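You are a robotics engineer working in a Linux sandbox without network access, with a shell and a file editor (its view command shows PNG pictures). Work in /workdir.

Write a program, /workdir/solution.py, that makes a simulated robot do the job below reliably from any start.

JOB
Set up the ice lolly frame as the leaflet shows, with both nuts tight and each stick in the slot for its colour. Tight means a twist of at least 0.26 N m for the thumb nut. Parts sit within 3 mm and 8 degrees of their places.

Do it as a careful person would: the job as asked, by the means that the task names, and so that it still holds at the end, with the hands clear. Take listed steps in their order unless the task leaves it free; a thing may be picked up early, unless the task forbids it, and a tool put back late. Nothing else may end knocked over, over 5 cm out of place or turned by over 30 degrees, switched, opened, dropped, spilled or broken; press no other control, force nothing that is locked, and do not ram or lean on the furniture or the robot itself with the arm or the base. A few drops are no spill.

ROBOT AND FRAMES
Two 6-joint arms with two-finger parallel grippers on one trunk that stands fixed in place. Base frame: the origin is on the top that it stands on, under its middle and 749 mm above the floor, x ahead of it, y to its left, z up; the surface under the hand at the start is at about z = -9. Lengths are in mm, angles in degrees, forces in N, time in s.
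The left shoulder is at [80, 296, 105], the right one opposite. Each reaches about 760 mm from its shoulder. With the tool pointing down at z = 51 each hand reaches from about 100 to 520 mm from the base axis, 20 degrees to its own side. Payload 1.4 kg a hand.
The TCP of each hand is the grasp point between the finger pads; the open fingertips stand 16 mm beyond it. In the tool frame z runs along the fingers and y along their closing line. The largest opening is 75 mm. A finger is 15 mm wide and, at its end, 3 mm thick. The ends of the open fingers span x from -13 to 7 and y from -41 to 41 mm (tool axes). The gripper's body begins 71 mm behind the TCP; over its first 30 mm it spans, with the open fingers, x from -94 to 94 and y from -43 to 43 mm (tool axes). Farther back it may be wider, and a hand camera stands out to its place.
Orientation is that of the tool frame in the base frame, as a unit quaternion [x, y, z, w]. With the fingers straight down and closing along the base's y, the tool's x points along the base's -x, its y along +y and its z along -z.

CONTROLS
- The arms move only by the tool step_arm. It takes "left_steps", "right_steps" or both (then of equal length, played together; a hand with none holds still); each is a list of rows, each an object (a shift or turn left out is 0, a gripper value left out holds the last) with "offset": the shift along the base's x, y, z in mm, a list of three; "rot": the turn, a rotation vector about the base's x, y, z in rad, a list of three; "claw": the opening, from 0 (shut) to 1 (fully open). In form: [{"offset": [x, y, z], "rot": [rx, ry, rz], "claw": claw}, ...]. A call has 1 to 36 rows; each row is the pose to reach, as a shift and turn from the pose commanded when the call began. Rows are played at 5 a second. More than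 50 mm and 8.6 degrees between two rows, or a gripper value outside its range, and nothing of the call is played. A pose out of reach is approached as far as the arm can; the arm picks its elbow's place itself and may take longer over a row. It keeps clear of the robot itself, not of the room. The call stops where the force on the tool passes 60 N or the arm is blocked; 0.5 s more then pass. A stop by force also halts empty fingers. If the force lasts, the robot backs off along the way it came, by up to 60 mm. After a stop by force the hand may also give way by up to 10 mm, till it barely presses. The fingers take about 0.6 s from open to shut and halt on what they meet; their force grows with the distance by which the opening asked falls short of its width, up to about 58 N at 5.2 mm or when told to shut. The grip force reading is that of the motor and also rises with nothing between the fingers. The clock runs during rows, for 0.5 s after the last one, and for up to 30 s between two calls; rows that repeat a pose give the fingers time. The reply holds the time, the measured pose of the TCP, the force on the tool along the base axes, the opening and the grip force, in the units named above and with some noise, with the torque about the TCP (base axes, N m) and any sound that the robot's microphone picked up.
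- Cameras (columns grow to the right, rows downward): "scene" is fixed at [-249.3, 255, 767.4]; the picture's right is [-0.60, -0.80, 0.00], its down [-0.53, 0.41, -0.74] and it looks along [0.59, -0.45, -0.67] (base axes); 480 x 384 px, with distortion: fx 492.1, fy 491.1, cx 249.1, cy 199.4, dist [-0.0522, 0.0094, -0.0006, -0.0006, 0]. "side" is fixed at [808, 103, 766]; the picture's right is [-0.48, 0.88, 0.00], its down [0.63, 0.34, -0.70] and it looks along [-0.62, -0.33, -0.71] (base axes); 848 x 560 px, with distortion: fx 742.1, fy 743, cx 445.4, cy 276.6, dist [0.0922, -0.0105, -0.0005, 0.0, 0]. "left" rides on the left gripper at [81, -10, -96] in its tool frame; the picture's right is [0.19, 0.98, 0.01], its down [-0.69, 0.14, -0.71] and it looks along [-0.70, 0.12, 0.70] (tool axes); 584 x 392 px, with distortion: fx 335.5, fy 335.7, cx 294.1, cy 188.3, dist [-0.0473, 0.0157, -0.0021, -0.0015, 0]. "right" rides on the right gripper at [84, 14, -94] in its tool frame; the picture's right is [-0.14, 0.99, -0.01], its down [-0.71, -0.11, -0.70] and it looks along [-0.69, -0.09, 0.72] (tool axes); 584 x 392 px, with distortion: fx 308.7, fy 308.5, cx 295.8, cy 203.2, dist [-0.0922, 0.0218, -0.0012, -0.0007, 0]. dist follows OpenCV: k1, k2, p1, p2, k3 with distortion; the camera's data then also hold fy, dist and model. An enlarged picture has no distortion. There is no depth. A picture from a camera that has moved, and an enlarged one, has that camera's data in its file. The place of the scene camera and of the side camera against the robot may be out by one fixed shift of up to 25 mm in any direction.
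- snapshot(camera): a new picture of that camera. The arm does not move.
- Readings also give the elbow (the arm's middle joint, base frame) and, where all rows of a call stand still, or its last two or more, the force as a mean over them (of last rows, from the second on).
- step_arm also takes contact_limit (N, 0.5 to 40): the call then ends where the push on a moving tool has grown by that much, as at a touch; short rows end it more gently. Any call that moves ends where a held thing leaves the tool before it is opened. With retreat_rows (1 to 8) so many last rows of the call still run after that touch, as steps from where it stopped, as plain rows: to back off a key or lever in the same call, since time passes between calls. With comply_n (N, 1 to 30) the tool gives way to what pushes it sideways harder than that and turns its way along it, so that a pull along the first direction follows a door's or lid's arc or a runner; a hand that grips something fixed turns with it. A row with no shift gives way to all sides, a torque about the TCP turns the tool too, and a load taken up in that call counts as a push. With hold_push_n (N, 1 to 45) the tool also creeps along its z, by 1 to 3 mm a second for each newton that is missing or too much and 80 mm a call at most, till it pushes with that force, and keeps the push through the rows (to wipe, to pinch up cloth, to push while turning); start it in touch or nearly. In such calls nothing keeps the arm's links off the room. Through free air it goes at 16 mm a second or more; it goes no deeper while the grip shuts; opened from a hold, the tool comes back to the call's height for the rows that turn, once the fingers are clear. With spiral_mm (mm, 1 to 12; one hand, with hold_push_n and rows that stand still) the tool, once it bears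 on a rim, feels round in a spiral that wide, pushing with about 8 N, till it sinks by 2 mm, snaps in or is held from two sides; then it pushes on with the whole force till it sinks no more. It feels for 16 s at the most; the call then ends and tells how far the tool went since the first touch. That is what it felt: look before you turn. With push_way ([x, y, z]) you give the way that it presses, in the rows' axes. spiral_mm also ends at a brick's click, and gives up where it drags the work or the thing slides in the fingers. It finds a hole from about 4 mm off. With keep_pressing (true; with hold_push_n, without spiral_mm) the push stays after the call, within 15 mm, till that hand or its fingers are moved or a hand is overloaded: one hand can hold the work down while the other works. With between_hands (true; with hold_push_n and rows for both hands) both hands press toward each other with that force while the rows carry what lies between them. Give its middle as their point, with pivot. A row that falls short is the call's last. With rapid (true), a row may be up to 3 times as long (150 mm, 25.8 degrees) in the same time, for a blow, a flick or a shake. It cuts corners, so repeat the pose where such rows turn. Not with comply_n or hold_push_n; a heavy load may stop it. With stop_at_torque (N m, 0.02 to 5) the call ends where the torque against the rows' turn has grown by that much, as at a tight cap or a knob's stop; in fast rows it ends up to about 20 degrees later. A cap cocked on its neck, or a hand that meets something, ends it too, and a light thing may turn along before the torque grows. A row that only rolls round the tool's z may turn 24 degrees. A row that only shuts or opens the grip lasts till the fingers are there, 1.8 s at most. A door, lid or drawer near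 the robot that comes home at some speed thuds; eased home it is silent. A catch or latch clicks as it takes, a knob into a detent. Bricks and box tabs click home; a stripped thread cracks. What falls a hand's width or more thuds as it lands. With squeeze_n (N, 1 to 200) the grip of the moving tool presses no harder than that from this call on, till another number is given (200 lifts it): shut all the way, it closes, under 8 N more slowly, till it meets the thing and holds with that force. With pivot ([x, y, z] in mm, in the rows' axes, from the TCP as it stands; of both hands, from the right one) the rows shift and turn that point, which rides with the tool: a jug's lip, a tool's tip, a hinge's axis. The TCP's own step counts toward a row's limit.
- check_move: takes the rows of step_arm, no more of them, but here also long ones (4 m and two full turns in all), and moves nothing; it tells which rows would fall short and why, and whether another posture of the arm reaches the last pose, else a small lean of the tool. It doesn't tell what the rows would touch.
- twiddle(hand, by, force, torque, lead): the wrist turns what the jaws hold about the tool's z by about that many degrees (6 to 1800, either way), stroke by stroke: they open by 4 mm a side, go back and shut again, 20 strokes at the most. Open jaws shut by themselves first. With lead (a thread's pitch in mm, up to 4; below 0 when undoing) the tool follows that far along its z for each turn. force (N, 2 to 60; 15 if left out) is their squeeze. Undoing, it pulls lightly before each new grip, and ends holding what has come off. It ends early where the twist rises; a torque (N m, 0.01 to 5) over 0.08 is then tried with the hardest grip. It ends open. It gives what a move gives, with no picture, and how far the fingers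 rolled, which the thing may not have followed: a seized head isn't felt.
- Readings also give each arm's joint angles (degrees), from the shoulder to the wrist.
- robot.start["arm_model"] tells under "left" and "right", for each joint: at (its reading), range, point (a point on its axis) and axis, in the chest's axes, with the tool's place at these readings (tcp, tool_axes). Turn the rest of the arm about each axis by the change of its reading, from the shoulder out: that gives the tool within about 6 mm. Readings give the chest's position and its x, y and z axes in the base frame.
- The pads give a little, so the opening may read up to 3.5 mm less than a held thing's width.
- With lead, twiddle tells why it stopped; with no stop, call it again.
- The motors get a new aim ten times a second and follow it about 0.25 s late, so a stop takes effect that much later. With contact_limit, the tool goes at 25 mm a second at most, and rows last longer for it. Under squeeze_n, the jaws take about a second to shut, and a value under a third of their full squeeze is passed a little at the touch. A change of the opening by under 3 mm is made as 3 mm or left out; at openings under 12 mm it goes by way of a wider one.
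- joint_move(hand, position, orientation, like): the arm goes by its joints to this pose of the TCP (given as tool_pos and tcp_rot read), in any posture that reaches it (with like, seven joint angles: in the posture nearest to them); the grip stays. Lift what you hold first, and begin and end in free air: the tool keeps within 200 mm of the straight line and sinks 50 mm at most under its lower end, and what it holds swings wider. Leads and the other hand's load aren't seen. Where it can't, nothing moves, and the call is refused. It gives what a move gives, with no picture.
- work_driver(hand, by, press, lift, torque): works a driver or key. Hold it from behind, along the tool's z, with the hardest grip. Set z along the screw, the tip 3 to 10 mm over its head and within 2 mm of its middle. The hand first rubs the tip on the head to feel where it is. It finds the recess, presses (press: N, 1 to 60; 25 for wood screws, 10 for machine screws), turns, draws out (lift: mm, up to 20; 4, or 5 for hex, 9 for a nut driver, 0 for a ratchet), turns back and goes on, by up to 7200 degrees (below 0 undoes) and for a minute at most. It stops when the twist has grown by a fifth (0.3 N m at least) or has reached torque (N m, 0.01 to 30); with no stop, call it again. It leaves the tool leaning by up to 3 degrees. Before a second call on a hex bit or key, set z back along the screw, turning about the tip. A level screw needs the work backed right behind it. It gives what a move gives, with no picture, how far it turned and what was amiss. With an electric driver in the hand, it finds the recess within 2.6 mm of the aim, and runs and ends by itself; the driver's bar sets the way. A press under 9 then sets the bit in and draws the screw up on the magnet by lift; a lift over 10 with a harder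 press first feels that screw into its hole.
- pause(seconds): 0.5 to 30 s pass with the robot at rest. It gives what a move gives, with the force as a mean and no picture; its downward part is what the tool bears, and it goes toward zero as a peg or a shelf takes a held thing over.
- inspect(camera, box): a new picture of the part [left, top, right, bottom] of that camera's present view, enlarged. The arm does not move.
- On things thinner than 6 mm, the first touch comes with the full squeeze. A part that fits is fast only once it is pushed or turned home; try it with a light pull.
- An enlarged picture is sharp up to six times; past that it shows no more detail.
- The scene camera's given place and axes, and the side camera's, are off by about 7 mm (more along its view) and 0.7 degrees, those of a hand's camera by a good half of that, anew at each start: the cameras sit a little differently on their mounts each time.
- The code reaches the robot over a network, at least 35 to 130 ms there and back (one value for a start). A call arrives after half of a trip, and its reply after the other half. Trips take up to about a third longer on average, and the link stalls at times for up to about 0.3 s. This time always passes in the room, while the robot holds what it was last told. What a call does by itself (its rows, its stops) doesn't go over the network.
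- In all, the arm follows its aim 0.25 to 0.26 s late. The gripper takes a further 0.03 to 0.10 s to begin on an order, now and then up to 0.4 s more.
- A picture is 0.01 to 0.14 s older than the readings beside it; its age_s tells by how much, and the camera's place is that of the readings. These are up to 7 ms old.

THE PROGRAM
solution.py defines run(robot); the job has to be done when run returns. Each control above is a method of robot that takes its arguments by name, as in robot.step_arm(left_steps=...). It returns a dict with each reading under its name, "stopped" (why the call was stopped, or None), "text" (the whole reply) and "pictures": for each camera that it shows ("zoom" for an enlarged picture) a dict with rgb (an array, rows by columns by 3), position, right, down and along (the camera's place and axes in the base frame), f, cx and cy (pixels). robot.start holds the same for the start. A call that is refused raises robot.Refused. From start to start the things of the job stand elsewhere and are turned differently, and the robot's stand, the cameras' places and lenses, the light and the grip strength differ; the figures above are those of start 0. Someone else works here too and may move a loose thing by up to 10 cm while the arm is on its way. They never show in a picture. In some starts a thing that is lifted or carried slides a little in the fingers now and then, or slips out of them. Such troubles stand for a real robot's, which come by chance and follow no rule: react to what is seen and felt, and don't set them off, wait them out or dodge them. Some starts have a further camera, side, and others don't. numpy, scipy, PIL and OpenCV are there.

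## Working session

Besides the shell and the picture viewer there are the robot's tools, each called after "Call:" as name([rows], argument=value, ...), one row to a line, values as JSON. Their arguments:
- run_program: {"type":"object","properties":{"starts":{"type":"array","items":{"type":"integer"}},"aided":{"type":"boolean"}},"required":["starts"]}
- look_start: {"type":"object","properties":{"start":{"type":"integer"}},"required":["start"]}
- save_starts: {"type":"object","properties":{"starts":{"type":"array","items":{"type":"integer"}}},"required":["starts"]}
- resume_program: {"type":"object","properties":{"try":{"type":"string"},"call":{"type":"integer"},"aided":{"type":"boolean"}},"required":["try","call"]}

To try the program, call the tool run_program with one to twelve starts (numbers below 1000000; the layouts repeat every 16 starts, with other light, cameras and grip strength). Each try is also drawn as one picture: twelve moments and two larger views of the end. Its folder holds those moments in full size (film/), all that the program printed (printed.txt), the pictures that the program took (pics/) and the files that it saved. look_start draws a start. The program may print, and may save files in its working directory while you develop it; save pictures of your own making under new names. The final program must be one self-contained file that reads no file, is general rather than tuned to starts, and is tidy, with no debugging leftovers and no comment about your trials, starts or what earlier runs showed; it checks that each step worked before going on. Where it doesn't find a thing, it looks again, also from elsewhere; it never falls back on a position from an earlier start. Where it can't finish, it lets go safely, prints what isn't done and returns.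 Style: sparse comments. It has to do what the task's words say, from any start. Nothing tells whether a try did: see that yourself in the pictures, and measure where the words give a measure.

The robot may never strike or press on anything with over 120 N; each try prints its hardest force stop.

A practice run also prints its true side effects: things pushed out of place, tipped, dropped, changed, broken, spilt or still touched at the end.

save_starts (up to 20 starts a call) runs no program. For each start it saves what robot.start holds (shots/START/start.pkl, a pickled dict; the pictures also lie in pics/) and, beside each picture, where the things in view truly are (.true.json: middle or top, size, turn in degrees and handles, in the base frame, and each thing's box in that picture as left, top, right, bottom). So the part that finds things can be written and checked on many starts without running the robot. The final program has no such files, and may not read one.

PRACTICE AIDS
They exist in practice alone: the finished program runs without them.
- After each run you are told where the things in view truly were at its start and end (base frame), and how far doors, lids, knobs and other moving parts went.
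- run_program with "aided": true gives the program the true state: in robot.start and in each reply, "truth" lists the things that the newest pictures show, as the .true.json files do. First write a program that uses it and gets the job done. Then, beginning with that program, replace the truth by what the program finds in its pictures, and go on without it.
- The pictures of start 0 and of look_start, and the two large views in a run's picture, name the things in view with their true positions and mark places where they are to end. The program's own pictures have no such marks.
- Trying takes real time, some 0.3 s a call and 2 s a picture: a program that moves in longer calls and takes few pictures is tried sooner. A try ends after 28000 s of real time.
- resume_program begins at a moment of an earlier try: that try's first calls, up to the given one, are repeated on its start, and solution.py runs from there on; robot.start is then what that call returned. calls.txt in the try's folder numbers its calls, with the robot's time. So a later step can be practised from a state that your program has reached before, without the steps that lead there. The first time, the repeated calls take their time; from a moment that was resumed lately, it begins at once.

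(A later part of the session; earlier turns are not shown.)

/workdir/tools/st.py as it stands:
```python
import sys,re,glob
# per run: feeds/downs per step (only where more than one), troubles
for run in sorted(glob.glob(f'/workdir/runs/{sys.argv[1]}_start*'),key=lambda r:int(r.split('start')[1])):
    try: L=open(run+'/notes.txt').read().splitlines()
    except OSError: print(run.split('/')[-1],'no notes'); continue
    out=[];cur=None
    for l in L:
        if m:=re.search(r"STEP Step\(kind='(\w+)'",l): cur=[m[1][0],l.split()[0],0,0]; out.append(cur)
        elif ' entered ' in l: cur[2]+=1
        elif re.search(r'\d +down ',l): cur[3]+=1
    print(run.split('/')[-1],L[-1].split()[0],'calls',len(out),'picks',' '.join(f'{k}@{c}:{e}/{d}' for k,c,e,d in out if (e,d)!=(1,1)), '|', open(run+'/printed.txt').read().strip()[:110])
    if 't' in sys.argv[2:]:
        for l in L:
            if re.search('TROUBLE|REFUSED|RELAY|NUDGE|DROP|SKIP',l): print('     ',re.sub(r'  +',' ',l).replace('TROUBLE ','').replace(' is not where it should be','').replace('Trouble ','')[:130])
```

```bash
cd /workdir && cat src/d_motion.py; python3 tools/st.py 023 t | cut -c1-220 | head -120
```

```text
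# ---------------------------------------------------------------- free motion

TRUNK = [Round(0, 80, 60), Solid([(x + dx, dy, z) for x, z in ((-10, 80), (-110, 500)) for dx in (-35, 35) for dy in (-30, 30)])]
ARM_FOOT = [block(38, 102, 0, 20), Round(20, 150, 48)]
PARKED = np.array([-50.0, -30, 95, 80, 90, 0])


class Mover:
    """Moves the arms clear of the things, the robot and each other."""

    def __init__(self, world, arms):
        self.world, self.arms = world, arms
        self.postures = world.random.uniform((-115, -45, 35, 25, 35, -112), (115, 55, 150, 85, 145, 112), (9000, 6))
        self.visited, self.blanks = {arm: [arm.q] for arm in arms}, {}

    def skin(self, thing):
        points = np.vstack([part for solid in thing.solids for part in (solid.corners[::2], solid.fixed[::3, :3])])
        return points * self.world.scale

    def balls(self, arm, width):
        balls = hand_balls(width, arm.mount[:3, 3])
        if thing := arm.held:
            balls = np.vstack([balls, np.pad(carry(thing.seat, self.skin(thing)), ((0, 0), (0, 1)))])
        return balls

    def gaps(self, points, radii, ignore):
        """For each set of balls, the least distance to the things and to the robot's fixed parts."""
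        radii = np.broadcast_to(radii, points.shape[:-1])
        gaps = np.full(radii.shape, 30.0)
        bodies = [(self.world.placing(t), t.solids) for t in self.world.things if t not in ignore]
        bodies += [(np.eye(4), TRUNK)] + [(frame((*a.points[0, :2], 0)), ARM_FOOT) for a in self.arms]
        for placing, solids in bodies:
            corners = carry(placing, np.vstack([solid.corners for solid in solids]))
            near = np.maximum(corners.min(0) - points, points - corners.max(0)).max(-1) < radii + 30
            local = carry(inv(placing), points[near])
            gaps[near] = np.minimum(gaps[near], np.min([solid.distance(local) for solid in solids], 0) - radii[near])
        return gaps.min(1)

    def clearance(self, arm, q, balls, ignore=()):
        """For each posture, the least distance from the balls to anything but the table."""
        tools, _, joints = arm.true_chain(q)
        points, radii = carry(tools, balls[:, :3]), balls[:, 3]
        gaps = self.gaps(points, radii, [arm.held, *ignore])
        other = next(a for a in self.arms if a is not arm)
        tool, _, bends = other.true_chain(other.q)
        limbs = [(joints[:, 1:2], joints[:, 2:3], 38), (bends[1], bends[2], 60), (bends[2], bends[3], 70),
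                 (bends[3], tool[:3, 3], 110)]
        for a, b, radius in limbs:
            part = np.clip(((points - a) * (b - a)).sum(-1, keepdims=True) / ((b - a) ** 2).sum(-1, keepdims=True), 0, 1)
            gaps = np.minimum(gaps, (norm(points - a - part * (b - a), axis=-1) - radius - radii).min(1))
        return gaps

    def headroom(self, arm, q, balls):
        """Height of the lowest ball, and the distance kept from the row of leaning leaflets."""
        points = carry(arm.true_chain(q)[0], balls[:, :3])
        leaflets = self.world.all("leaflet")
        local = carry(inv(leaflets[0].pose if leaflets else frame((320, 0, 0), (0, 0, -90))), points)
        beside = np.clip(abs(local[..., 0]) - 300, 0, 80) * bool(leaflets)
        ahead = 0.5 * local[..., 2] - 0.87 * (local[..., 1] + beside)
        return (points[..., 2] - balls[:, 3]).min(-1), (ahead - balls[:, 3]).min(-1)

    def lookouts(self, arm):
        """Postures that are well above everything."""
        height, ahead = self.headroom(arm, self.postures, self.balls(arm, arm.width)[::-3])
        return self.postures[(height > (150 if arm.calibrated else 170)) & (ahead > 20)]

    def route(self, arm, goal, width):
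        balls = self.balls(arm, max(arm.width, width or 0))
        ends = np.array([arm.aim, goal])
        wanted = np.minimum((14, 120, 10), np.min([self.clearance(arm, ends, balls), *self.headroom(arm, ends, balls)], 1) - 2)

        def free(a, b):
            path = arm.sweep(a, b, 10, 3)
            return (np.min([self.clearance(arm, path, balls), *self.headroom(arm, path, balls)], 1) > wanted).all()

        if free(*ends):
            return [goal]
        for spread in (8, 16, 30):
            shifts = self.world.random.normal(size=(40, 6)) * spread * (0.3, 1, 1, 1, 1, 0.6) + spread * np.array([0, -1, 0, -1, 0, 0])
            for shift in shifts[np.argsort(norm(shifts, axis=1))]:
                for stops in (ends.mean(0)[None] + shift, ends + shift):
                    stops = [ends[0], *np.clip(stops, arm.limits[0] + 2, arm.limits[1] - 2), goal]
                    if all(free(a, b) for a, b in zip(stops, stops[1:])):
                        return stops[1:]
        raise Trouble(f"no free way for the {arm.side} arm")

    def travel(self, arm, goal, width=None):
        stops = [arm.aim, *self.route(arm, goal, width)]
        pace = (22, 5.5) if arm.held else (32, 7.5)
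        path = np.vstack([arm.aim] + [arm.sweep(a, b, *pace) for a, b in zip(stops, stops[1:])])
        eased = np.vstack([0.7 * path[0] + 0.3 * path[1], path[1:-1], 0.3 * path[-2] + 0.7 * goal, goal])
        arm.run(eased, width)
        if abs(arm.q - goal).max() > 4:
            note("short", arm.q, goal, arm.reply["text"][:200])  #D
            arm.aim, arm.doubt = arm.q.copy(), 3
            raise Trouble(f"the {arm.side} arm fell short")
        arm.trim()

    def draw_back(self, arm):
        """Lifts the hand and draws it toward its own shoulder."""
        folded = np.array([arm.q[0], -20, 95, 72, 90, arm.q[5]])
        arm.run(arm.sweep(arm.aim, folded, 20), 0)
        self.blanks[arm] = arm.look()

    def park(self, arm):
        if abs(arm.aim - PARKED).max() > 1:
            self.travel(arm, PARKED)

    def make_way(self, arm):
        self.park(next(a for a in self.arms if a is not arm))

    def vantage(self, arm, points, weights=1.0, novelty=0.3):
        """Goes where the camera shows most of the points, from a new side if it can, and looks."""
        postures, blank = self.lookouts(arm), self.blanks[arm]
        some = self.world.random.permutation(len(points))[:150]
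        points, weights = points[some], np.broadcast_to(weights, len(points))[some]
        cameras = arm.true_chain(postures)[0] @ arm.eye()
        local = carry(inv(cameras), points)
        pixels, distance = blank.project(carry(blank.pose, local))[0], norm(local, axis=-1)
        seen = blank.inside(pixels, 12) & blank.at(blank.clear, pixels)
        steep = (cameras[:, None, 2, 3] - points[:, 2]) / distance
        worth = seen * np.minimum(1, 380 / distance) ** 2 * np.minimum(1, steep / 0.65) ** 2
        apart = norm((postures[:, None] - self.visited[arm]) / (40, 30, 30, 20, 25, 60), axis=-1)
        marks = worth @ weights / max((worth @ weights).max(), 1e-6) + novelty * np.minimum(apart.min(1) / 3, 1)
        marks -= abs(postures - arm.q).max(1) / 1500 + (apart.min(1) < 0.3)
        best = postures[np.argsort(-marks)[:60]]
        best = best[self.clearance(arm, best, self.balls(arm, arm.width)) > 25]
        if not len(best):
            raise Trouble(f"the {arm.side} arm has nowhere to look from")
        self.visited[arm].append(best[0])
        self.travel(arm, best[0], None if arm.held else 0)
        return arm.look()
023_start3 759 calls 17 picks r@47:1/2 c@212:0/0 s@651:2/1 | The frame is set up.
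      226 DROP cover [431.66 97.77 121.01]
      229 Lost the cover
023_start15 764 calls 18 picks m@98:0/0 c@254:0/0 c@302:1/2 | The frame is set up.
      107 Lost the mould
      270 DROP cover [437.07 123.14 93.4 ]
      273 Lost the cover
023_start33 779 calls 17 picks c@222:0/0 s@632:7/1 | The frame is set up.
      236 DROP cover [ 415.62 -192.68 123.33]
      239 Lost the cover
      681 the yellow stick does not go in
023_start34 787 calls 17 picks c@216:0/0 s@620:3/1 s@749:3/1 | The frame is set up.
      231 DROP cover [ 441.92 -159.77 116.35]
      234 Lost the cover
023_start54 707 calls 17 picks c@213:0/0 | The frame is set up.
      227 DROP cover [ 396.82 -193.59 98.3 ]
      230 Lost the cover
023_start57 2886 calls 11 picks c@215:0/0 c@262:1/2 | Stopped: the nut does not get tight. Not done: tightening of the nuts (1), stick (6).
      230 DROP cover [ 428.96 -160.93 176.35]
      233 Lost the cover
      837 the nut does not get tight
      1123 the nut does not get tight
      1415 the nut does not get tight
      1742 the nut does not get tight
      2032 the nut does not get tight
      2360 the nut does not get tight
      2645 the nut does not get tight
      2884 the nut does not get tight
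023_start61 93 calls 2 picks r@45:0/0 r@90:0/0 | Stopped: the rack cannot be taken up where it lies. Not done: rack (1), mould (6), cover (1), nut (2), tighten
      59 Lost the rack
      90 Hopeless the rack cannot be taken up where it lies
023_start62 274 calls 9 picks r@45:3/1 c@223:0/0 c@271:0/0 | Stopped: the cover cannot be taken up where it lies. Not done: cover (1), nut (2), tightening of the nuts (1),
      238 DROP cover [ 418.41 -185.27 125.7 ]
      241 Lost the cover
      271 Hopeless the cover cannot be taken up where it lies
```

```bash
cd /workdir && cat tools/n.sh; tools/n.sh 023_start57 330 640 190 | grep -v settle | head -230
```

```text
#!/bin/bash
# n.sh RUN from to : notes between calls, without the survey chatter
awk -v a=${2:-0} -v b=${3:-99999} '$1+0>=a && $1+0<=b && $1 ~ /^[0-9]+$/' /workdir/runs/$1/notes.txt | grep -v "calib view\|round \|  at \|  cal \|CHECKP" | sed -E 's/  +/ /g; s/\[ /[/g; s/ \]/]/g; s/stand \[\(.*//' | cut -c1-${4:-170}
331 shut 24.20 [-0.61 0.21 1.09 -0.02 0.21 -0.02] [-0.23 0.16 0.07 -0.01 -0.01 0.02]
333 hold nut 24.20 [0.99 0.96 0.94] [-0.04 0.38 0.04 -0.04 0. -0.01] 
335 hold nut 24.00 [0.84 0.87 0.87] [-0.16 0.24 -3.12 0.06 0.22 0.03] SLID
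336 stand 0.86 [-0.64 -1.16 0.14 -0. -0. 0.] [0.06 0.1 0.16 0.02 0.02 0.02]
337 attempt 0
339 hold nut 24.00 [0.9 0.87 0.85] [-0.22 -0.02 0.2 -0. -0.02 0.] 
345 hold nut 24.00 [0.87 0.84 0.82] [-0.06 0.09 0.13 -0.06 -0.01 -0.] 
345 entered [0.2 -0.95 -6.45 0.2 -0.95 -6.45] [0.3 0.2 0.8 0.06 0.01 -0.04]
346 down [0.15 -0.94 -0.87 -0.17 -0.34 -0.19] [1.3 0.6 0.1 -0.07 0.03 0.]
350 seated 0.98 [1.1 0.46 -0.67 0.16 -0.02 -0.]
350 TRUE thumb nut [356.0, -315.0, 103.0] -76.00 tilt 0 [95.0, 110.0] off [-0.9 -1.2 -8.1] 
352 nut 0.98 [1.02 0.13 -0.48]
352 TRUE slotted cover [335.0, -182.0, 85.0] -81.00 tilt 0 [80.0, 90.0] off [-0.2 -2. -10.6] 
355 nut 0.93 [-1.1 0.69 -0.39]
355 TRUE slotted cover [335.0, -182.0, 85.0] -81.00 tilt 0 [80.0, 90.0] off [-1.2 -2.2 -10.6] 
358 stroke 204.76 5.40 False 24.60 [0.1 1.2 -0.4 -0.04 0.09 -0.01]
361 nut 0.91 [0.2 -0.58 0.21]
361 TRUE slotted cover [335.0, -182.0, 85.0] -81.00 tilt 0 [80.0, 90.0] off [-0.1 -2.9 -10.6] 
364 stroke 204.81 4.90 False 24.40 [-2.8 0.1 -0.2 -0.07 -0.09 -0.05]
367 nut 0.90 [-0.18 0.24 -0.07]
367 TRUE slotted cover [335.0, -182.0, 85.0] -81.00 tilt 0 [80.0, 90.0] off [-0.3 -2.3 -10.6] 
370 stroke 204.86 4.12 False 24.30 [4. -0.9 1. -0.07 0.1 -0.03]
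373 nut 0.90 [0.13 -0.2 -0.19]
373 TRUE slotted cover [335.0, -182.0, 85.0] -81.00 tilt 0 [80.0, 90.0] off [-0.1 -2.5 -10.6] 
376 stroke 204.50 3.22 False 24.60 [3.7 -2. 1.5 -0.01 -0.01 0.1]
379 nut 0.91 [-0.24 0.54 0.19]
379 TRUE slotted cover [335.0, -182.0, 85.0] -81.00 tilt 0 [80.0, 90.0] off [-0.3 -2.3 -10.6] 
382 stroke 204.36 2.70 False 24.80 [4.3 -0.6 0.6 -0.1 -0.09 0.07]
385 nut 0.90 [-0.1 -0.8 -0.22]
385 TRUE slotted cover [335.0, -182.0, 85.0] -81.00 tilt 0 [80.0, 90.0] off [-0. -2.8 -10.6] 
388 stroke 204.76 1.77 False 24.70 [5.4 -0.8 2.1 0.03 0.19 -0.03]
391 nut 0.93 [0.09 0.72 0.13]
391 TRUE slotted cover [335.0, -182.0, 85.0] -81.00 tilt 0 [80.0, 90.0] off [0.1 -2. -10.6] 
394 stroke 204.63 1.19 False 24.50 [-0.6 1. 0. -0.03 0.15 0.03]
397 nut 0.88 [0.54 0.13 0.2]
397 TRUE slotted cover [335.0, -182.0, 85.0] -81.00 tilt 0 [80.0, 90.0] off [-0. -2.8 -10.6] 
400 stroke 204.22 0.68 False 24.40 [5.2 -1.3 3.5 0. 0.21 0.06]
403 nut 0.91 [-0.33 -0.21 -0.05]
403 TRUE slotted cover [335.0, -182.0, 85.0] -81.00 tilt 0 [80.0, 90.0] off [-0.6 -2.9 -10.6] 
406 stopped right stopped in row 21 (right hand): the torque grew by the amount asked; the commanded pose is now the measured one
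406 stroke 148.54 -0.08 True 24.40 [-3.6 0.8 0.1 -0.01 0.08 -0.12]
408 tighten 0.00 0.52 [5.4 -0.9 5.1 0.05 0.19 0.03] -81.26 0.16
409 tighten 3.00 0.10 [-1.9 -0.8 0.3 0.05 -0.05 0.13] -81.26 0.12
410 tighten 6.00 0.64 [4.3 -0.6 3.3 -0.03 0.07 0.17] -81.26 0.08
411 tighten 9.00 0.58 [2.8 0. 3.9 -0.15 -0.1 0.2] -81.26 0.25
412 tighten 12.00 0.40 [3.5 0.1 1.8 -0.03 0.05 0.2] -81.26 -0.11
419 nut 0.98 [1.26 -0.14 -0.61]
419 TRUE slotted cover [335.0, -181.0, 85.0] -82.00 tilt 0 [80.0, 90.0] off [-0.2 -1.7 -10.6] 
422 nut 0.96 [-1.62 -0.28 -0.17]
422 TRUE slotted cover [335.0, -181.0, 85.0] -82.00 tilt 0 [80.0, 90.0] off [-1.5 -1.6 -10.6] 
425 stroke 204.43 5.50 False 24.40 [-5.7 -3.4 -0.4 0.01 -0.16 -0.06]
428 nut 0.94 [0.25 0.28 -0.05]
428 TRUE slotted cover [335.0, -181.0, 85.0] -82.00 tilt 0 [80.0, 90.0] off [0.1 -1.3 -10.6] 
431 stroke 204.33 4.74 False 24.30 [4.3 4.2 2.5 -0.1 0.04 0.08]
434 nut 0.97 [0.21 -0.28 0.02]
434 TRUE slotted cover [335.0, -181.0, 85.0] -82.00 tilt 0 [80.0, 90.0] off [-0.1 -1.6 -10.6] 
437 stroke 204.20 4.05 False 24.50 [-2.2 -2.9 0.8 0.08 -0.01 -0.04]
440 nut 0.92 [-0.19 0.03 0.2]
440 TRUE slotted cover [335.0, -181.0, 85.0] -82.00 tilt 0 [80.0, 90.0] off [-0.3 -1.3 -10.6] 
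443 stroke 204.05 3.54 False 24.80 [3.2 1.5 3.7 -0.03 -0.02 0.05]
446 nut 0.92 [-0.08 0.05 -0.16]
446 TRUE slotted cover [335.0, -181.0, 85.0] -82.00 tilt 0 [80.0, 90.0] off [-0.1 -1.3 -10.6] 
449 stroke 204.20 2.67 False 24.80 [-4.1 -2.6 0. 0.04 -0.15 0.02]
452 nut 0.92 [-0.01 0.04 0.16]
452 TRUE slotted cover [335.0, -181.0, 85.0] -82.00 tilt 0 [80.0, 90.0] off [-0.1 -1.4 -10.6] 
455 stroke 204.33 2.12 False 24.40 [4.4 2.5 3.2 0.05 -0.02 0.05]
458 nut 0.90 [-0.11 0.01 -0.11]
458 TRUE slotted cover [335.0, -181.0, 85.0] -82.00 tilt 0 [80.0, 90.0] off [-0. -1.4 -10.6] 
461 stroke 203.93 1.30 False 24.30 [4.5 3.2 2.9 0.01 -0.08 0.05]
464 nut 0.91 [0.09 0.21 0.34]
464 TRUE slotted cover [335.0, -181.0, 85.0] -82.00 tilt 0 [80.0, 90.0] off [0.1 -1.4 -10.6] 
467 stroke 204.15 0.94 False 24.60 [-4.9 -3.9 0. 0.11 -0.14 0.05]
470 nut 0.91 [-0.04 -0.27 -0.13]
470 TRUE slotted cover [335.0, -181.0, 85.0] -82.00 tilt 0 [80.0, 90.0] off [-0. -1.6 -10.6] 
473 stopped right stopped in row 9 (right hand): the torque grew by the amount asked; the commanded pose is now the measured one
473 stroke 57.54 0.10 True 24.30 [1.7 2.5 1.9 0.07 0.04 -0.1]
475 tighten 0.00 3.98 [3.4 5.3 10.3 0.02 0.17 -0.08] -81.26 0.66
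476 tighten 3.00 6.32 [-1.2 0.6 12.4 0.07 0.26 0.19] -81.26 1.00
477 tighten 6.00 8.24 [-1. 0.3 13.7 -0.05 0.21 0.29] -81.26 1.24
479 tighten 9.00 9.90 [-0.8 1.5 16.4 -0.05 0.26 0.29] -81.66 1.41
481 tighten 12.00 11.02 [-0.5 3.5 19. -0.05 0.18 0.37] -81.64 1.67
483 tighten 15.00 11.62 [-2.4 0.1 17.7 -0.05 0.25 0.37] -81.71 1.87
485 tighten 18.00 12.48 [0.8 4.1 21.2 -0.08 0.25 0.45] -81.55 2.02
491 nut 0.97 [2.52 0.85 2.09]
491 TRUE slotted cover [335.0, -181.0, 85.0] -81.00 tilt 0 [80.0, 90.0] off [1.1 -0.4 -8.8] 
494 nut 0.93 [-0.54 0.31 0.35]
494 TRUE slotted cover [335.0, -181.0, 85.0] -81.00 tilt 0 [80.0, 90.0] off [-1.5 -1.3 -8.8] 
497 stopped right stopped in row 9 (right hand): the torque grew by the amount asked; the commanded pose is now the measured one
497 stroke 58.32 1.82 True 24.30 [2.8 -0.4 1.6 0.09 -0.03 -0.1]
499 tighten 0.00 4.00 [5. -0.6 11.6 0.27 0.09 0.04] -81.55 0.72
500 tighten 3.00 6.08 [-0.4 1.4 12.4 0.27 0. 0.21] -81.55 1.00
502 tighten 6.00 8.00 [0.2 2.6 14.6 0.08 -0.02 0.24] -81.44 1.36
504 tighten 9.00 9.48 [0.6 1.9 19.9 0.27 0.09 0.25] -81.49 1.70
506 tighten 12.00 9.90 [0.5 3.4 21.1 0.14 0.06 0.27] -81.50 2.02
508 tighten 15.00 10.08 [1.5 1.6 21. 0.22 0.13 0.31] -81.54 2.38
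510 tighten 18.00 10.28 [2.1 1.4 21.8 0.24 0.13 0.27] -81.59 2.25
512 tighten 21.00 10.32 [1.2 2.6 22.4 0.12 0.05 0.31] -81.70 2.43
514 tighten 24.00 10.24 [3.2 3.5 22.3 -0.02 0.06 0.35] -81.60 2.69
516 tighten 27.00 10.18 [1.2 1.9 19.8 -0.01 0. 0.32] -81.60 2.37
518 tighten 30.00 10.62 [1.4 1.9 21.4 0.02 -0.01 0.32] -81.58 2.76
520 tighten 33.00 10.74 [0.6 1.3 20.3 0.06 -0.11 0.33] -81.60 2.62
522 tighten 36.00 11.08 [0.9 1.6 19.8 -0.02 -0.2 0.36] -81.60 2.88
524 tighten 39.00 11.52 [3.5 1.5 23.2 0.03 0. 0.35] -81.53 3.73
526 tighten 42.00 11.28 [1.1 1.6 21.6 -0.02 -0.18 0.4] -81.61 3.32
528 tighten 45.00 11.36 [0.9 -0.2 20.8 0.05 0.02 0.39] -81.67 3.66
530 tighten 48.00 11.60 [3.4 0. 20.9 0.06 0.02 0.39] -81.65 3.91
532 tighten 51.00 11.82 [1.9 0.8 21.8 -0.1 -0.02 0.42] -81.67 3.92
534 tighten 54.00 11.86 [0.4 1.5 20.8 -0.15 -0.13 0.44] -81.68 3.55
536 tighten 57.00 12.10 [3. 0.2 22.2 -0.11 -0.09 0.41] -81.74 4.09
541 nut 0.97 [0.42 -0.3 1.94]
541 TRUE slotted cover [335.0, -181.0, 85.0] -82.00 tilt 0 [80.0, 90.0] off [-0.9 -1.4 -7.] 
544 stopped right stopped in row 3 (right hand): the torque grew by the amount asked; the commanded pose is now the measured one
544 stroke 17.34 3.37 True 24.30 [-2.6 0.2 -0.6 0. -0.03 0.02]
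546 tighten 0.00 4.00 [3.5 2.3 10.9 0.09 0.15 -0.03] -81.71 1.01
547 tighten 3.00 6.22 [0.3 0.6 10.9 0.19 0.22 0.32] -81.71 1.26
549 tighten 6.00 8.44 [-0.6 2.4 18.1 0.13 0.05 0.48] -82.25 1.47
551 tighten 9.00 9.22 [-1. 3.8 21.4 0.17 0.17 0.45] -82.07 1.88
553 tighten 12.00 9.34 [-0.3 4. 18.3 0.15 0.18 0.46] -82.20 1.87
555 tighten 15.00 10.08 [-0.1 4.7 21.3 0.07 0.2 0.47] -81.65 2.25
557 tighten 18.00 10.22 [-0.5 4.5 18.2 0. 0.08 0.45] -81.63 2.34
559 tighten 21.00 10.98 [0.8 2.9 19. 0.15 0.22 0.48] -81.59 2.80
561 tighten 24.00 11.58 [-2.4 4.1 17.9 0.14 0.16 0.31] -81.55 3.57
563 tighten 27.00 12.40 [2.7 3.1 20.6 0.2 0.24 0.29] -81.52 4.12
568 nut 0.90 [-0.66 -0.32 2.89]
568 TRUE slotted cover [335.0, -181.0, 85.0] -82.00 tilt 0 [80.0, 90.0] off [-1.6 -2.4 -3.8] 
571 stroke 204.23 6.12 False 24.40 [1.7 -0.6 0.4 0.07 -0.16 0.01]
574 nut 0.94 [0.14 -0.36 1.01]
574 TRUE slotted cover [335.0, -181.0, 85.0] -82.00 tilt 0 [80.0, 90.0] off [-0.9 -2.1 -3.8] 
577 stopped right stopped in row 6 (right hand): the torque grew by the amount asked; the commanded pose is now the measured one
577 stroke 30.63 6.41 True 24.50 [3.9 -0.4 2.8 0.01 -0.01 -0.05]
579 tighten 0.00 4.00 [4.5 0.9 10.7 0.22 0.07 -0.06] -81.58 0.83
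580 tighten 3.00 6.26 [-0.7 2.5 12.4 -0.03 -0.06 0.41] -81.58 1.02
582 tighten 6.00 8.18 [-0.2 2.1 16.7 0.14 0.06 0.58] -81.47 1.74
584 tighten 9.00 9.24 [1.5 3.3 19.5 0.11 0.19 0.47] -81.63 1.99
586 tighten 12.00 9.74 [1. 4.1 17.1 0.09 0.18 0.36] -81.58 2.67
588 tighten 15.00 10.72 [-0.2 3.1 18.6 0.15 0.2 0.29] -81.61 3.21
590 tighten 18.00 11.40 [2.2 3. 20.1 0.27 0.19 0.25] -81.57 3.95
592 tighten 21.00 11.78 [0.5 2.6 18.9 0.23 0.26 0.15] -81.56 4.73
596 nut 0.85 [0.83 -2.11 -2.38]
596 TRUE slotted cover [335.0, -181.0, 85.0] -82.00 tilt 0 [80.0, 90.0] off [0.2 -1. -9.3] 
599 stopped right stopped in row 3 (right hand): the torque grew by the amount asked; the commanded pose is now the measured one
599 stroke 3.06 3.86 True 24.50 [3. 1.3 2.7 -0.02 -0.09 -0.07]
601 tighten 0.00 4.00 [3.1 1.3 9.1 0.17 0.18 -0.07] -81.56 0.55
602 tighten 3.00 6.58 [0.7 1.5 14.6 0.1 0.28 0.33] -81.56 1.21
604 tighten 6.00 8.06 [-1. 3.2 17.2 0.08 0.18 0.5] -81.62 1.40
606 tighten 9.00 9.02 [-2.5 2.8 17.6 0.18 0.18 0.44] -81.80 1.72
608 tighten 12.00 9.90 [-1.4 2.9 20.2 0.14 0.12 0.39] -81.84 2.47
610 tighten 15.00 10.26 [-0.5 4. 19.4 0.12 0.18 0.32] -82.01 2.85
612 tighten 18.00 10.78 [-1.4 2.6 16.8 0.18 0.1 0.24] -82.08 3.45
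614 tighten 21.00 11.82 [-1.1 3.7 20.2 0.06 0.1 0.26] -82.10 3.94
616 tighten 24.00 12.18 [0.6 5. 20.2 0.11 0.26 0.13] -81.77 4.83
620 nut 0.93 [1.16 0.6 -1.3]
620 TRUE slotted cover [335.0, -181.0, 85.0] -82.00 tilt 0 [80.0, 90.0] off [-0.3 -0.8 -8.5] 
623 stopped right stopped in row 3 (right hand): the torque grew by the amount asked; the commanded pose is now the measured one
623 stroke 2.72 2.48 True 24.50 [4.4 1.8 2.9 -0.02 0.14 -0.12]
625 tighten 0.00 4.00 [-0.2 0.8 8.1 0.09 0.35 -0.16] -81.77 1.04
626 tighten 3.00 6.78 [-1.5 2.2 14.4 -0.03 0.28 0.25] -81.77 1.44
628 tighten 6.00 8.30 [-2. 3.4 17.9 0.12 0.22 0.38] -81.80 1.92
630 tighten 9.00 9.12 [-1.6 4.6 19.4 0.04 0.23 0.43] -81.98 2.44
632 tighten 12.00 9.64 [-2. 4.4 20.6 0.18 0.3 0.41] -82.16 2.85
634 tighten 15.00 9.92 [-0.1 2.8 19.7 0.13 0.37 0.35] -82.11 3.65
636 tighten 18.00 10.38 [-0.4 3.1 17.1 0.14 0.42 0.28] -82.25 3.88
638 tighten 21.00 11.36 [-0.3 2.8 18.2 0.21 0.41 0.22] -82.25 4.55
```

```bash
cd /workdir && cat tools/calls.py; ls runs/023_start57 | head -20; python3 tools/calls.py 023_start57 540 600 | cut -c1-230; cat tools/tq.py
```

```text
import pickle,sys,numpy as np
np.set_printoptions(precision=2,suppress=True,linewidth=200)
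D=pickle.load(open('/workdir/runs/'+sys.argv[1]+'/log.pkl','rb'))
for i in range(int(sys.argv[2]),min(int(sys.argv[3]),len(D['log']))+1):
    n,k,r=D['log'][i-1]
    if isinstance(r,str): print(i,n,r); continue
    if 't' not in r: print(i,n); continue
    s=k.get('hand') or ('left' if 'left_steps' in k and 'right_steps' not in k else 'right'); rows=k.get(s+'_steps',[{}])
    o={a:b for a,b in k.items() if 'steps' not in a}
    print(i,r['t'],s[0],len(rows),np.round(rows[-1].get('offset',0),1),o or '','|',r[s+'_tool_pos'],r[s+'_ft_force'],r[s+'_ft_torque'],r[s+'_gripper_width'],r[s+'_grasp_force'],(r['stopped'] or '')[:130])
calls.txt
film
film.png
log.pkl
notes.txt
pics
printed.txt
solution.py
state_120.pkl
state_145.pkl
state_167.pkl
state_191.pkl
state_215.pkl
state_294.pkl
state_323.pkl
state_350.pkl
state_417.pkl
state_47.pkl
state_489.pkl
state_74.pkl
540 929.1 r 15 [-2.8 -0.2  1. ]  | [353.3, -318.9, 107.6] [5.0, 0.7, 1.9] [0.0, -0.01, -0.03] 38.3 0.1 
541 inspect
542 930.1 r 1 [-0.  -2.   3.8]  | [353.3, -320.8, 111.1] [0.3, -0.4, -1.7] [0.0, -0.04, -0.05] 38.3 0.1 
543 932.3 r 3 [0. 0. 0.] {'squeeze_n': 20} | [354.3, -320.3, 111.7] [3.8, 0.7, 1.6] [-0.07, 0.14, -0.01] 24.9 16.5 
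544 933.8 r 26 [ 3.3  0.8 -2.6] {'stop_at_torque': 0.18} | [354.1, -317.3, 111.8] [-2.6, 0.2, -0.6] [0.0, -0.03, 0.02] 24.3 16.1 stopped in row 3 (right hand): the torque grew by the amount asked; the commanded pose is now the mea
545 934.9 r 3 [0. 0. 0.] {'squeeze_n': 200} | [354.1, -317.4, 111.9] [0.5, 0.7, 0.0] [-0.04, 0.08, -0.02] 23.9 54.0 
546 935.9 r 2 [-0. -0. -4.]  | [354.1, -317.3, 110.8] [3.5, 2.3, 10.9] [0.09, 0.15, -0.03] 23.9 53.9 
547 936.9 r 2 [ 0.   0.1 -2.2]  | [354.0, -317.5, 110.5] [0.3, 0.6, 10.9] [0.19, 0.22, 0.32] 23.9 53.8 
548 inspect
549 938.2 r 2 [ 0.   0.1 -2.2]  | [354.2, -317.5, 110.2] [-0.6, 2.4, 18.1] [0.13, 0.05, 0.48] 23.9 54.0 
550 inspect
551 939.5 r 2 [ 0.1  0.1 -0.8]  | [354.2, -317.5, 109.8] [-1.0, 3.8, 21.4] [0.17, 0.17, 0.45] 24.0 53.8 
552 inspect
553 940.8 r 2 [ 0.1  0.1 -0.1]  | [354.3, -317.6, 109.8] [-0.3, 4.0, 18.3] [0.15, 0.18, 0.46] 24.0 53.9 
554 inspect
555 942.2 r 2 [ 0.1  0.1 -0.7]  | [354.0, -317.5, 109.4] [-0.1, 4.7, 21.3] [0.07, 0.2, 0.47] 24.1 54.4 
556 inspect
557 943.5 r 2 [ 0.1  0.1 -0.1]  | [354.0, -317.4, 109.3] [-0.5, 4.5, 18.2] [0.0, 0.08, 0.45] 24.2 54.3 
558 inspect
559 945.0 r 2 [ 0.1  0.1 -0.8]  | [354.1, -317.6, 108.9] [0.8, 2.9, 19.0] [0.15, 0.22, 0.48] 24.3 53.9 
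560 inspect
561 946.4 r 2 [ 0.1  0.1 -0.6]  | [354.0, -317.6, 108.1] [-2.4, 4.1, 17.9] [0.14, 0.16, 0.31] 24.4 54.0 
562 inspect
563 947.8 r 2 [ 0.1  0.1 -0.8]  | [354.0, -317.5, 107.5] [2.7, 3.1, 20.6] [0.2, 0.24, 0.29] 24.5 53.7 
564 inspect
565 949.4 r 3 [-0.6 -0.8  8.1]  | [353.9, -317.0, 109.2] [0.4, 0.2, 2.7] [0.12, 0.32, -0.02] 24.5 54.2 
566 950.8 r 3 [0. 0. 0.] {'squeeze_n': 200} | [354.2, -316.6, 108.3] [-2.0, 0.0, -0.4] [0.02, -0.03, 0.03] 38.5 0.0 
567 952.5 r 6 [ 1.  -1.4 -0. ]  | [355.6, -319.7, 107.0] [4.6, 0.3, 1.7] [-0.01, 0.04, -0.06] 38.5 0.1 
568 inspect
569 953.5 r 1 [-1.4  1.   3.7]  | [354.6, -318.9, 109.9] [-2.2, -0.7, -0.9] [0.04, -0.04, 0.01] 38.5 0.0 
570 955.7 r 3 [0. 0. 0.] {'squeeze_n': 20} | [354.3, -319.0, 110.6] [0.5, -0.7, -0.3] [0.0, -0.14, 0.07] 24.5 16.1 
571 964.5 r 26 [ 3.3  0.8 -2.6] {'stop_at_torque': 0.18} | [357.5, -318.3, 108.1] [1.7, -0.6, 0.4] [0.07, -0.16, 0.01] 24.4 16.6 
572 965.8 r 3 [0. 0. 0.] {'squeeze_n': 200} | [357.4, -318.0, 108.0] [3.0, -0.6, 1.5] [0.02, -0.01, 0.06] 38.4 0.1 
573 971.6 r 26 [-3.3 -0.8  2.6]  | [353.3, -318.2, 112.1] [4.4, 0.2, 0.7] [0.04, -0.01, -0.05] 38.4 0.0 
574 inspect
575 972.7 r 1 [ 0.1 -0.4  0.3]  | [353.7, -318.6, 112.1] [-1.4, 0.6, -1.3] [0.01, 0.0, -0.03] 38.4 0.1 
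576 974.8 r 3 [0. 0. 0.] {'squeeze_n': 20} | [354.1, -318.5, 112.5] [0.0, -0.5, 0.3] [-0.03, 0.0, 0.04] 24.3 16.0 
577 976.9 r 26 [ 3.3  0.8 -2.6] {'stop_at_torque': 0.18} | [353.9, -317.5, 112.3] [3.9, -0.4, 2.8] [0.01, -0.01, -0.05] 24.5 17.4 stopped in row 6 (right hand): the torque grew by the amount asked; the commanded pose is now the me
578 978.1 r 3 [0. 0. 0.] {'squeeze_n': 200} | [353.8, -317.4, 112.3] [1.7, 0.2, 1.4] [-0.09, -0.17, 0.04] 24.0 52.2 
579 979.1 r 2 [-0. -0. -4.]  | [353.9, -317.6, 111.6] [4.5, 0.9, 10.7] [0.22, 0.07, -0.06] 24.0 52.5 
580 980.0 r 2 [-0.   0.1 -2.3]  | [353.8, -318.2, 111.2] [-0.7, 2.5, 12.4] [-0.03, -0.06, 0.41] 24.1 51.8 
581 inspect
582 981.4 r 2 [-0.   0.1 -1.9]  | [353.8, -318.0, 110.4] [-0.2, 2.1, 16.7] [0.14, 0.06, 0.58] 24.1 52.4 
583 inspect
584 982.7 r 2 [-0.   0.1 -1.1]  | [353.7, -318.2, 110.1] [1.5, 3.3, 19.5] [0.11, 0.19, 0.47] 24.3 52.9 
585 inspect
586 984.1 r 2 [ 0.   0.1 -0.5]  | [353.4, -318.3, 109.4] [1.0, 4.1, 17.1] [0.09, 0.18, 0.36] 24.4 53.7 
587 inspect
588 985.5 r 2 [ 0.   0.1 -1. ]  | [353.5, -318.2, 108.9] [-0.2, 3.1, 18.6] [0.15, 0.2, 0.29] 24.5 54.1 
589 inspect
590 987.0 r 2 [ 0.   0.1 -0.7]  | [353.4, -318.4, 108.1] [2.2, 3.0, 20.1] [0.27, 0.19, 0.25] 24.4 54.3 
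591 inspect
592 988.3 r 2 [ 0.   0.1 -0.4]  | [353.1, -318.0, 107.3] [0.5, 2.6, 18.9] [0.23, 0.26, 0.15] 24.4 54.2 
593 989.5 r 3 [-0.7 -1.2  6.8]  | [353.4, -317.9, 108.9] [3.8, 0.6, 7.4] [0.27, 0.36, -0.06] 24.4 54.0 
594 990.9 r 3 [0. 0. 0.] {'squeeze_n': 200} | [353.2, -318.6, 107.1] [-2.4, -0.7, -1.0] [0.0, 0.03, -0.02] 38.4 0.1 
595 992.9 r 7 [ 0.3 -1.2  0. ]  | [353.4, -319.7, 106.6] [3.7, -0.4, 1.6] [-0.01, 0.01, -0.01] 38.4 0.0 
596 inspect
597 993.9 r 1 [-0.1 -1.8  7. ]  | [353.2, -321.3, 113.1] [-2.5, -0.7, -2.1] [-0.01, -0.05, -0.01] 38.4 0.1 
598 996.4 r 3 [0. 0. 0.] {'squeeze_n': 20} | [354.3, -321.3, 113.3] [4.7, 1.2, 2.5] [0.02, 0.12, -0.05] 24.4 16.1 
599 997.4 r 26 [ 3.3  0.8 -2.5] {'stop_at_torque': 0.18} | [354.2, -320.8, 113.5] [3.0, 1.3, 2.7] [-0.02, -0.09, -0.07] 24.5 17.0 stopped in row 3 (right hand): the torque grew by the amount asked; the commanded pose is now the me
600 998.6 r 3 [0. 0. 0.] {'squeeze_n': 200} | [354.2, -320.8, 113.5] [1.8, -0.4, 0.0] [0.02, -0.05, -0.02] 24.1 51.5 
import sys,re
for run in sys.argv[1:]:
    print('==',run, [l.split()[2] for l in open(f'/workdir/runs/{run}/notes.txt') if ' scale ' in l][:1]); seq=[]
    def flush():
        if seq: print('  ',seq[0][0],' '.join(f'{t:.2f}' + (f'[{p}]' if i and p!=seq[i-1][1] else '') for i,(c,p,t,y) in enumerate(seq)),'| yaw %.1f'%(seq[-1][3]-seq[0][3]))
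        seq.clear()
    for l in open(f'/workdir/runs/{run}/notes.txt'):
        if ' tighten ' in l:
            v=[float(x) for x in re.findall(r'-?\d+\.?\d*',l)]
            if v[1]==3: flush()
            seq.append((int(v[0]),v[2],v[8],v[9]))
    flush()
```

```bash
cd /workdir && tools/n.sh 023_start34 330 640 190 | grep  "tighten\|TROUB\|stroke.*True\|TRUE slotted" | uniq -f1 | head -150
```

```text
360 TRUE slotted cover [352.0, -183.0, 99.0] -85.00 tilt 0 [94.0, 105.0] off [5.9 -4.1 -5.8] 
363 TRUE slotted cover [352.0, -183.0, 99.0] -85.00 tilt 0 [94.0, 105.0] off [5.1 -2.8 -5.8] 
369 TRUE slotted cover [352.0, -183.0, 99.0] -85.00 tilt 0 [94.0, 105.0] off [5.7 -4. -5.8] 
375 TRUE slotted cover [352.0, -183.0, 99.0] -85.00 tilt 0 [94.0, 105.0] off [5.5 -3.8 -5.8] 
381 TRUE slotted cover [352.0, -183.0, 99.0] -85.00 tilt 0 [94.0, 105.0] off [5. -3.9 -5.8] 
387 TRUE slotted cover [352.0, -183.0, 99.0] -85.00 tilt 0 [94.0, 105.0] off [5.3 -3.2 -5.8] 
393 TRUE slotted cover [352.0, -183.0, 99.0] -85.00 tilt 0 [94.0, 105.0] off [4.8 -4. -5.8] 
399 TRUE slotted cover [353.0, -183.0, 99.0] -85.00 tilt 0 [94.0, 105.0] off [5.5 -3.3 -5.8] 
405 TRUE slotted cover [353.0, -183.0, 99.0] -85.00 tilt 0 [94.0, 105.0] off [5.5 -3.7 -5.8] 
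411 TRUE slotted cover [353.0, -183.0, 99.0] -85.00 tilt 0 [94.0, 105.0] off [5.1 -3.9 -5.8] 
417 TRUE slotted cover [353.0, -183.0, 101.0] -85.00 tilt 1 [94.0, 108.0] off [5.2 -3.7 -3.8] 
420 stroke 61.30 -0.15 True 26.90 [2. 0.1 0.5 -0.19 -0.06 -0.05]
422 tighten 0.00 0.20 [2.3 0.9 1.3 -0.14 -0.07 -0.03] -84.79 0.04
423 tighten 3.00 0.54 [-4.3 2.6 -0.8 -0.31 -0.32 0.14] -84.79 0.06
424 tighten 6.00 1.30 [-4.4 1.1 0. -0.17 -0.27 0.17] -84.79 0.01
425 tighten 9.00 1.90 [1.1 0.5 4. -0.02 -0.08 0.2] -84.79 0.28
426 tighten 12.00 1.70 [-2.2 1. 1.4 -0.1 0.11 0.18] -84.79 0.35
427 tighten 15.00 2.02 [-1.4 1. 1.9 -0.05 0.21 0.2] -84.79 0.61
428 tighten 18.00 2.24 [-1. 1.9 4. -0.02 0.21 0.23] -84.79 0.77
438 TRUE slotted cover [354.0, -183.0, 99.0] -85.00 tilt 0 [94.0, 105.0] off [6.2 -3.6 -5.8] 
441 TRUE slotted cover [354.0, -183.0, 99.0] -85.00 tilt 0 [94.0, 105.0] off [8.6 -3.9 -5.8] 
447 TRUE slotted cover [354.0, -183.0, 99.0] -85.00 tilt 0 [94.0, 105.0] off [8.6 -2. -5.8] 
453 TRUE slotted cover [354.0, -183.0, 99.0] -85.00 tilt 0 [94.0, 105.0] off [8.7 -2.3 -5.8] 
459 TRUE slotted cover [354.0, -183.0, 99.0] -85.00 tilt 0 [94.0, 105.0] off [8.9 -2.5 -5.8] 
465 TRUE slotted cover [354.0, -183.0, 99.0] -85.00 tilt 0 [94.0, 105.0] off [8.7 -2.5 -5.8] 
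471 TRUE slotted cover [354.0, -183.0, 99.0] -85.00 tilt 0 [94.0, 105.0] off [8.9 -2. -5.8] 
477 TRUE slotted cover [354.0, -183.0, 99.0] -85.00 tilt 0 [94.0, 105.0] off [9.2 -2.4 -5.8] 
483 TRUE slotted cover [354.0, -183.0, 99.0] -85.00 tilt 0 [94.0, 105.0] off [8.9 -2. -5.8] 
489 TRUE slotted cover [354.0, -183.0, 99.0] -85.00 tilt 0 [94.0, 105.0] off [9. -2.2 -5.8] 
495 TRUE slotted cover [354.0, -183.0, 99.0] -85.00 tilt 0 [94.0, 105.0] off [8.9 -2.3 -5.8] 
498 stroke 84.79 0.13 True 26.90 [1.9 2.4 2.5 -0.11 -0.08 -0.1]
500 tighten 0.00 4.00 [2.5 4.1 9.4 -0.03 0.13 -0.06] -84.79 0.62
501 tighten 3.00 6.52 [2.6 2.2 12.5 -0.04 0.36 0.31] -84.79 1.06
503 tighten 6.00 8.42 [1.8 0. 14.6 0.27 0.31 0.27] -83.93 1.88
505 tighten 9.00 9.90 [1.5 1.5 16.8 0.07 0.27 0.3] -83.81 2.08
507 tighten 12.00 10.94 [-0.9 2.2 18.6 -0.27 0.05 0.37] -83.96 2.44
509 tighten 15.00 11.62 [-1.8 -0.6 16.5 0.11 -0.11 0.39] -84.05 2.62
511 tighten 18.00 12.72 [-2.3 -2.9 18.2 0.18 0.01 0.43] -84.03 2.95
517 TRUE slotted cover [354.0, -183.0, 99.0] -85.00 tilt 0 [94.0, 105.0] off [5.8 -2.2 -2.4] 
520 TRUE slotted cover [354.0, -183.0, 99.0] -85.00 tilt 0 [94.0, 105.0] off [7.3 -0.8 -2.4] 
523 stroke 17.46 3.22 True 26.90 [2.9 1.1 2.6 -0.03 0. -0.09]
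525 tighten 0.00 4.00 [-0.1 0.8 6.9 0.17 0.52 -0.15] -84.03 0.77
526 tighten 3.00 7.02 [2.8 1.7 18.5 0.22 0.27 0.24] -84.03 1.49
528 tighten 6.00 7.72 [-1. 2.4 17.1 0.33 0.38 0.2] -84.37 1.78
529 tighten 9.00 8.70 [0.1 2.4 19.2 0.26 0.28 0.28] -84.37 2.05
531 tighten 12.00 9.26 [1.1 2.6 19. 0.36 0.38 0.29] -84.47 2.24
533 tighten 15.00 9.86 [-0.9 3.1 18.4 0.27 0.16 0.25] -84.58 2.36
535 tighten 18.00 10.58 [-1.6 3.2 21.9 0.27 -0.02 0.34] -84.57 2.61
537 tighten 21.00 10.60 [1.4 4.6 22.1 0.09 0.26 0.36] -84.66 2.67
539 tighten 24.00 10.58 [3.1 2.3 23.9 0.49 0.44 0.28] -84.71 2.90
541 tighten 27.00 10.20 [-1.2 3.8 19. 0.08 -0.11 0.38] -84.59 2.33
543 tighten 30.00 10.80 [1.6 3.7 20.5 0.24 0.33 0.43] -84.69 2.32
545 tighten 33.00 11.10 [3.4 3.8 21.7 0.4 0.6 0.42] -84.72 3.35
547 tighten 36.00 11.16 [0.5 2.8 21.6 0.12 0.16 0.55] -84.72 3.34
549 tighten 39.00 11.24 [2.1 2.5 21.7 0.1 0.28 0.53] -84.86 3.39
551 tighten 42.00 11.30 [4.1 2.5 23.4 0.17 0.39 0.42] -84.86 3.55
553 tighten 45.00 11.02 [4.5 2.6 22. 0.13 0.29 0.45] -84.92 2.71
555 tighten 48.00 12.62 [0.9 2.8 21.8 0.15 0.14 0.45] -86.04 2.84
557 tighten 51.00 14.26 [4.3 1.9 23.3 0.23 0.31 0.47] -86.05 3.87
559 tighten 54.00 15.60 [2.4 1.5 25.6 0.47 0.24 0.54] -86.52 4.62
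564 TRUE slotted cover [357.0, -185.0, 99.0] -87.00 tilt 0 [94.0, 105.0] off [7.7 -3.8 -2.] 
567 stroke 5.10 3.48 True 26.90 [3.6 0.5 2.8 -0.03 -0.03 -0.14]
569 tighten 0.00 4.00 [3.3 0.4 10.5 0.14 0.43 -0.14] -86.44 1.10
570 tighten 3.00 6.30 [-2.2 0.8 10.8 0.18 -0.08 0.31] -86.44 1.32
572 tighten 6.00 8.54 [-1.3 1.2 14.5 0.21 0.29 0.52] -87.12 1.76
574 tighten 9.00 10.04 [-2.7 3.8 19.5 0.17 0.12 0.52] -86.72 2.39
576 tighten 12.00 10.54 [-0.7 3.6 20.8 0.06 0.28 0.51] -86.86 2.68
578 tighten 15.00 10.78 [2.1 2.1 23.6 0.47 0.6 0.4] -87.46 2.77
580 tighten 18.00 12.06 [-2.2 2.7 22.1 0.37 0.07 0.61] -88.71 3.01
582 tighten 21.00 13.64 [0.4 2.1 23.4 0.47 0.41 0.6] -89.66 4.05
588 TRUE slotted cover [365.0, -186.0, 99.0] -90.00 tilt 0 [94.0, 105.0] off [6.3 -3.7 -4.] 
591 TRUE slotted cover [365.0, -186.0, 99.0] -90.00 tilt 0 [94.0, 105.0] off [8. -3.8 -4.] 
594 stroke 15.07 1.36 True 26.60 [-0.6 0.9 -0.2 0.09 -0.14 -0.2]
596 tighten 0.00 4.00 [3.8 4.6 10.9 -0.28 0.65 -0.03] -89.66 0.33
597 tighten 3.00 6.22 [3.4 2.1 10.6 -0.26 0.65 0.32] -89.66 0.74
599 tighten 6.00 8.50 [2.6 0.9 14.6 -0.31 0.85 0.43] -89.89 1.17
601 tighten 9.00 11.58 [-0.6 -1.7 18.3 -0.27 1. 0.47] -92.10 1.86
603 tighten 12.00 15.52 [1.4 0.1 23.9 -0.25 1.03 0.55] -93.99 3.60
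```

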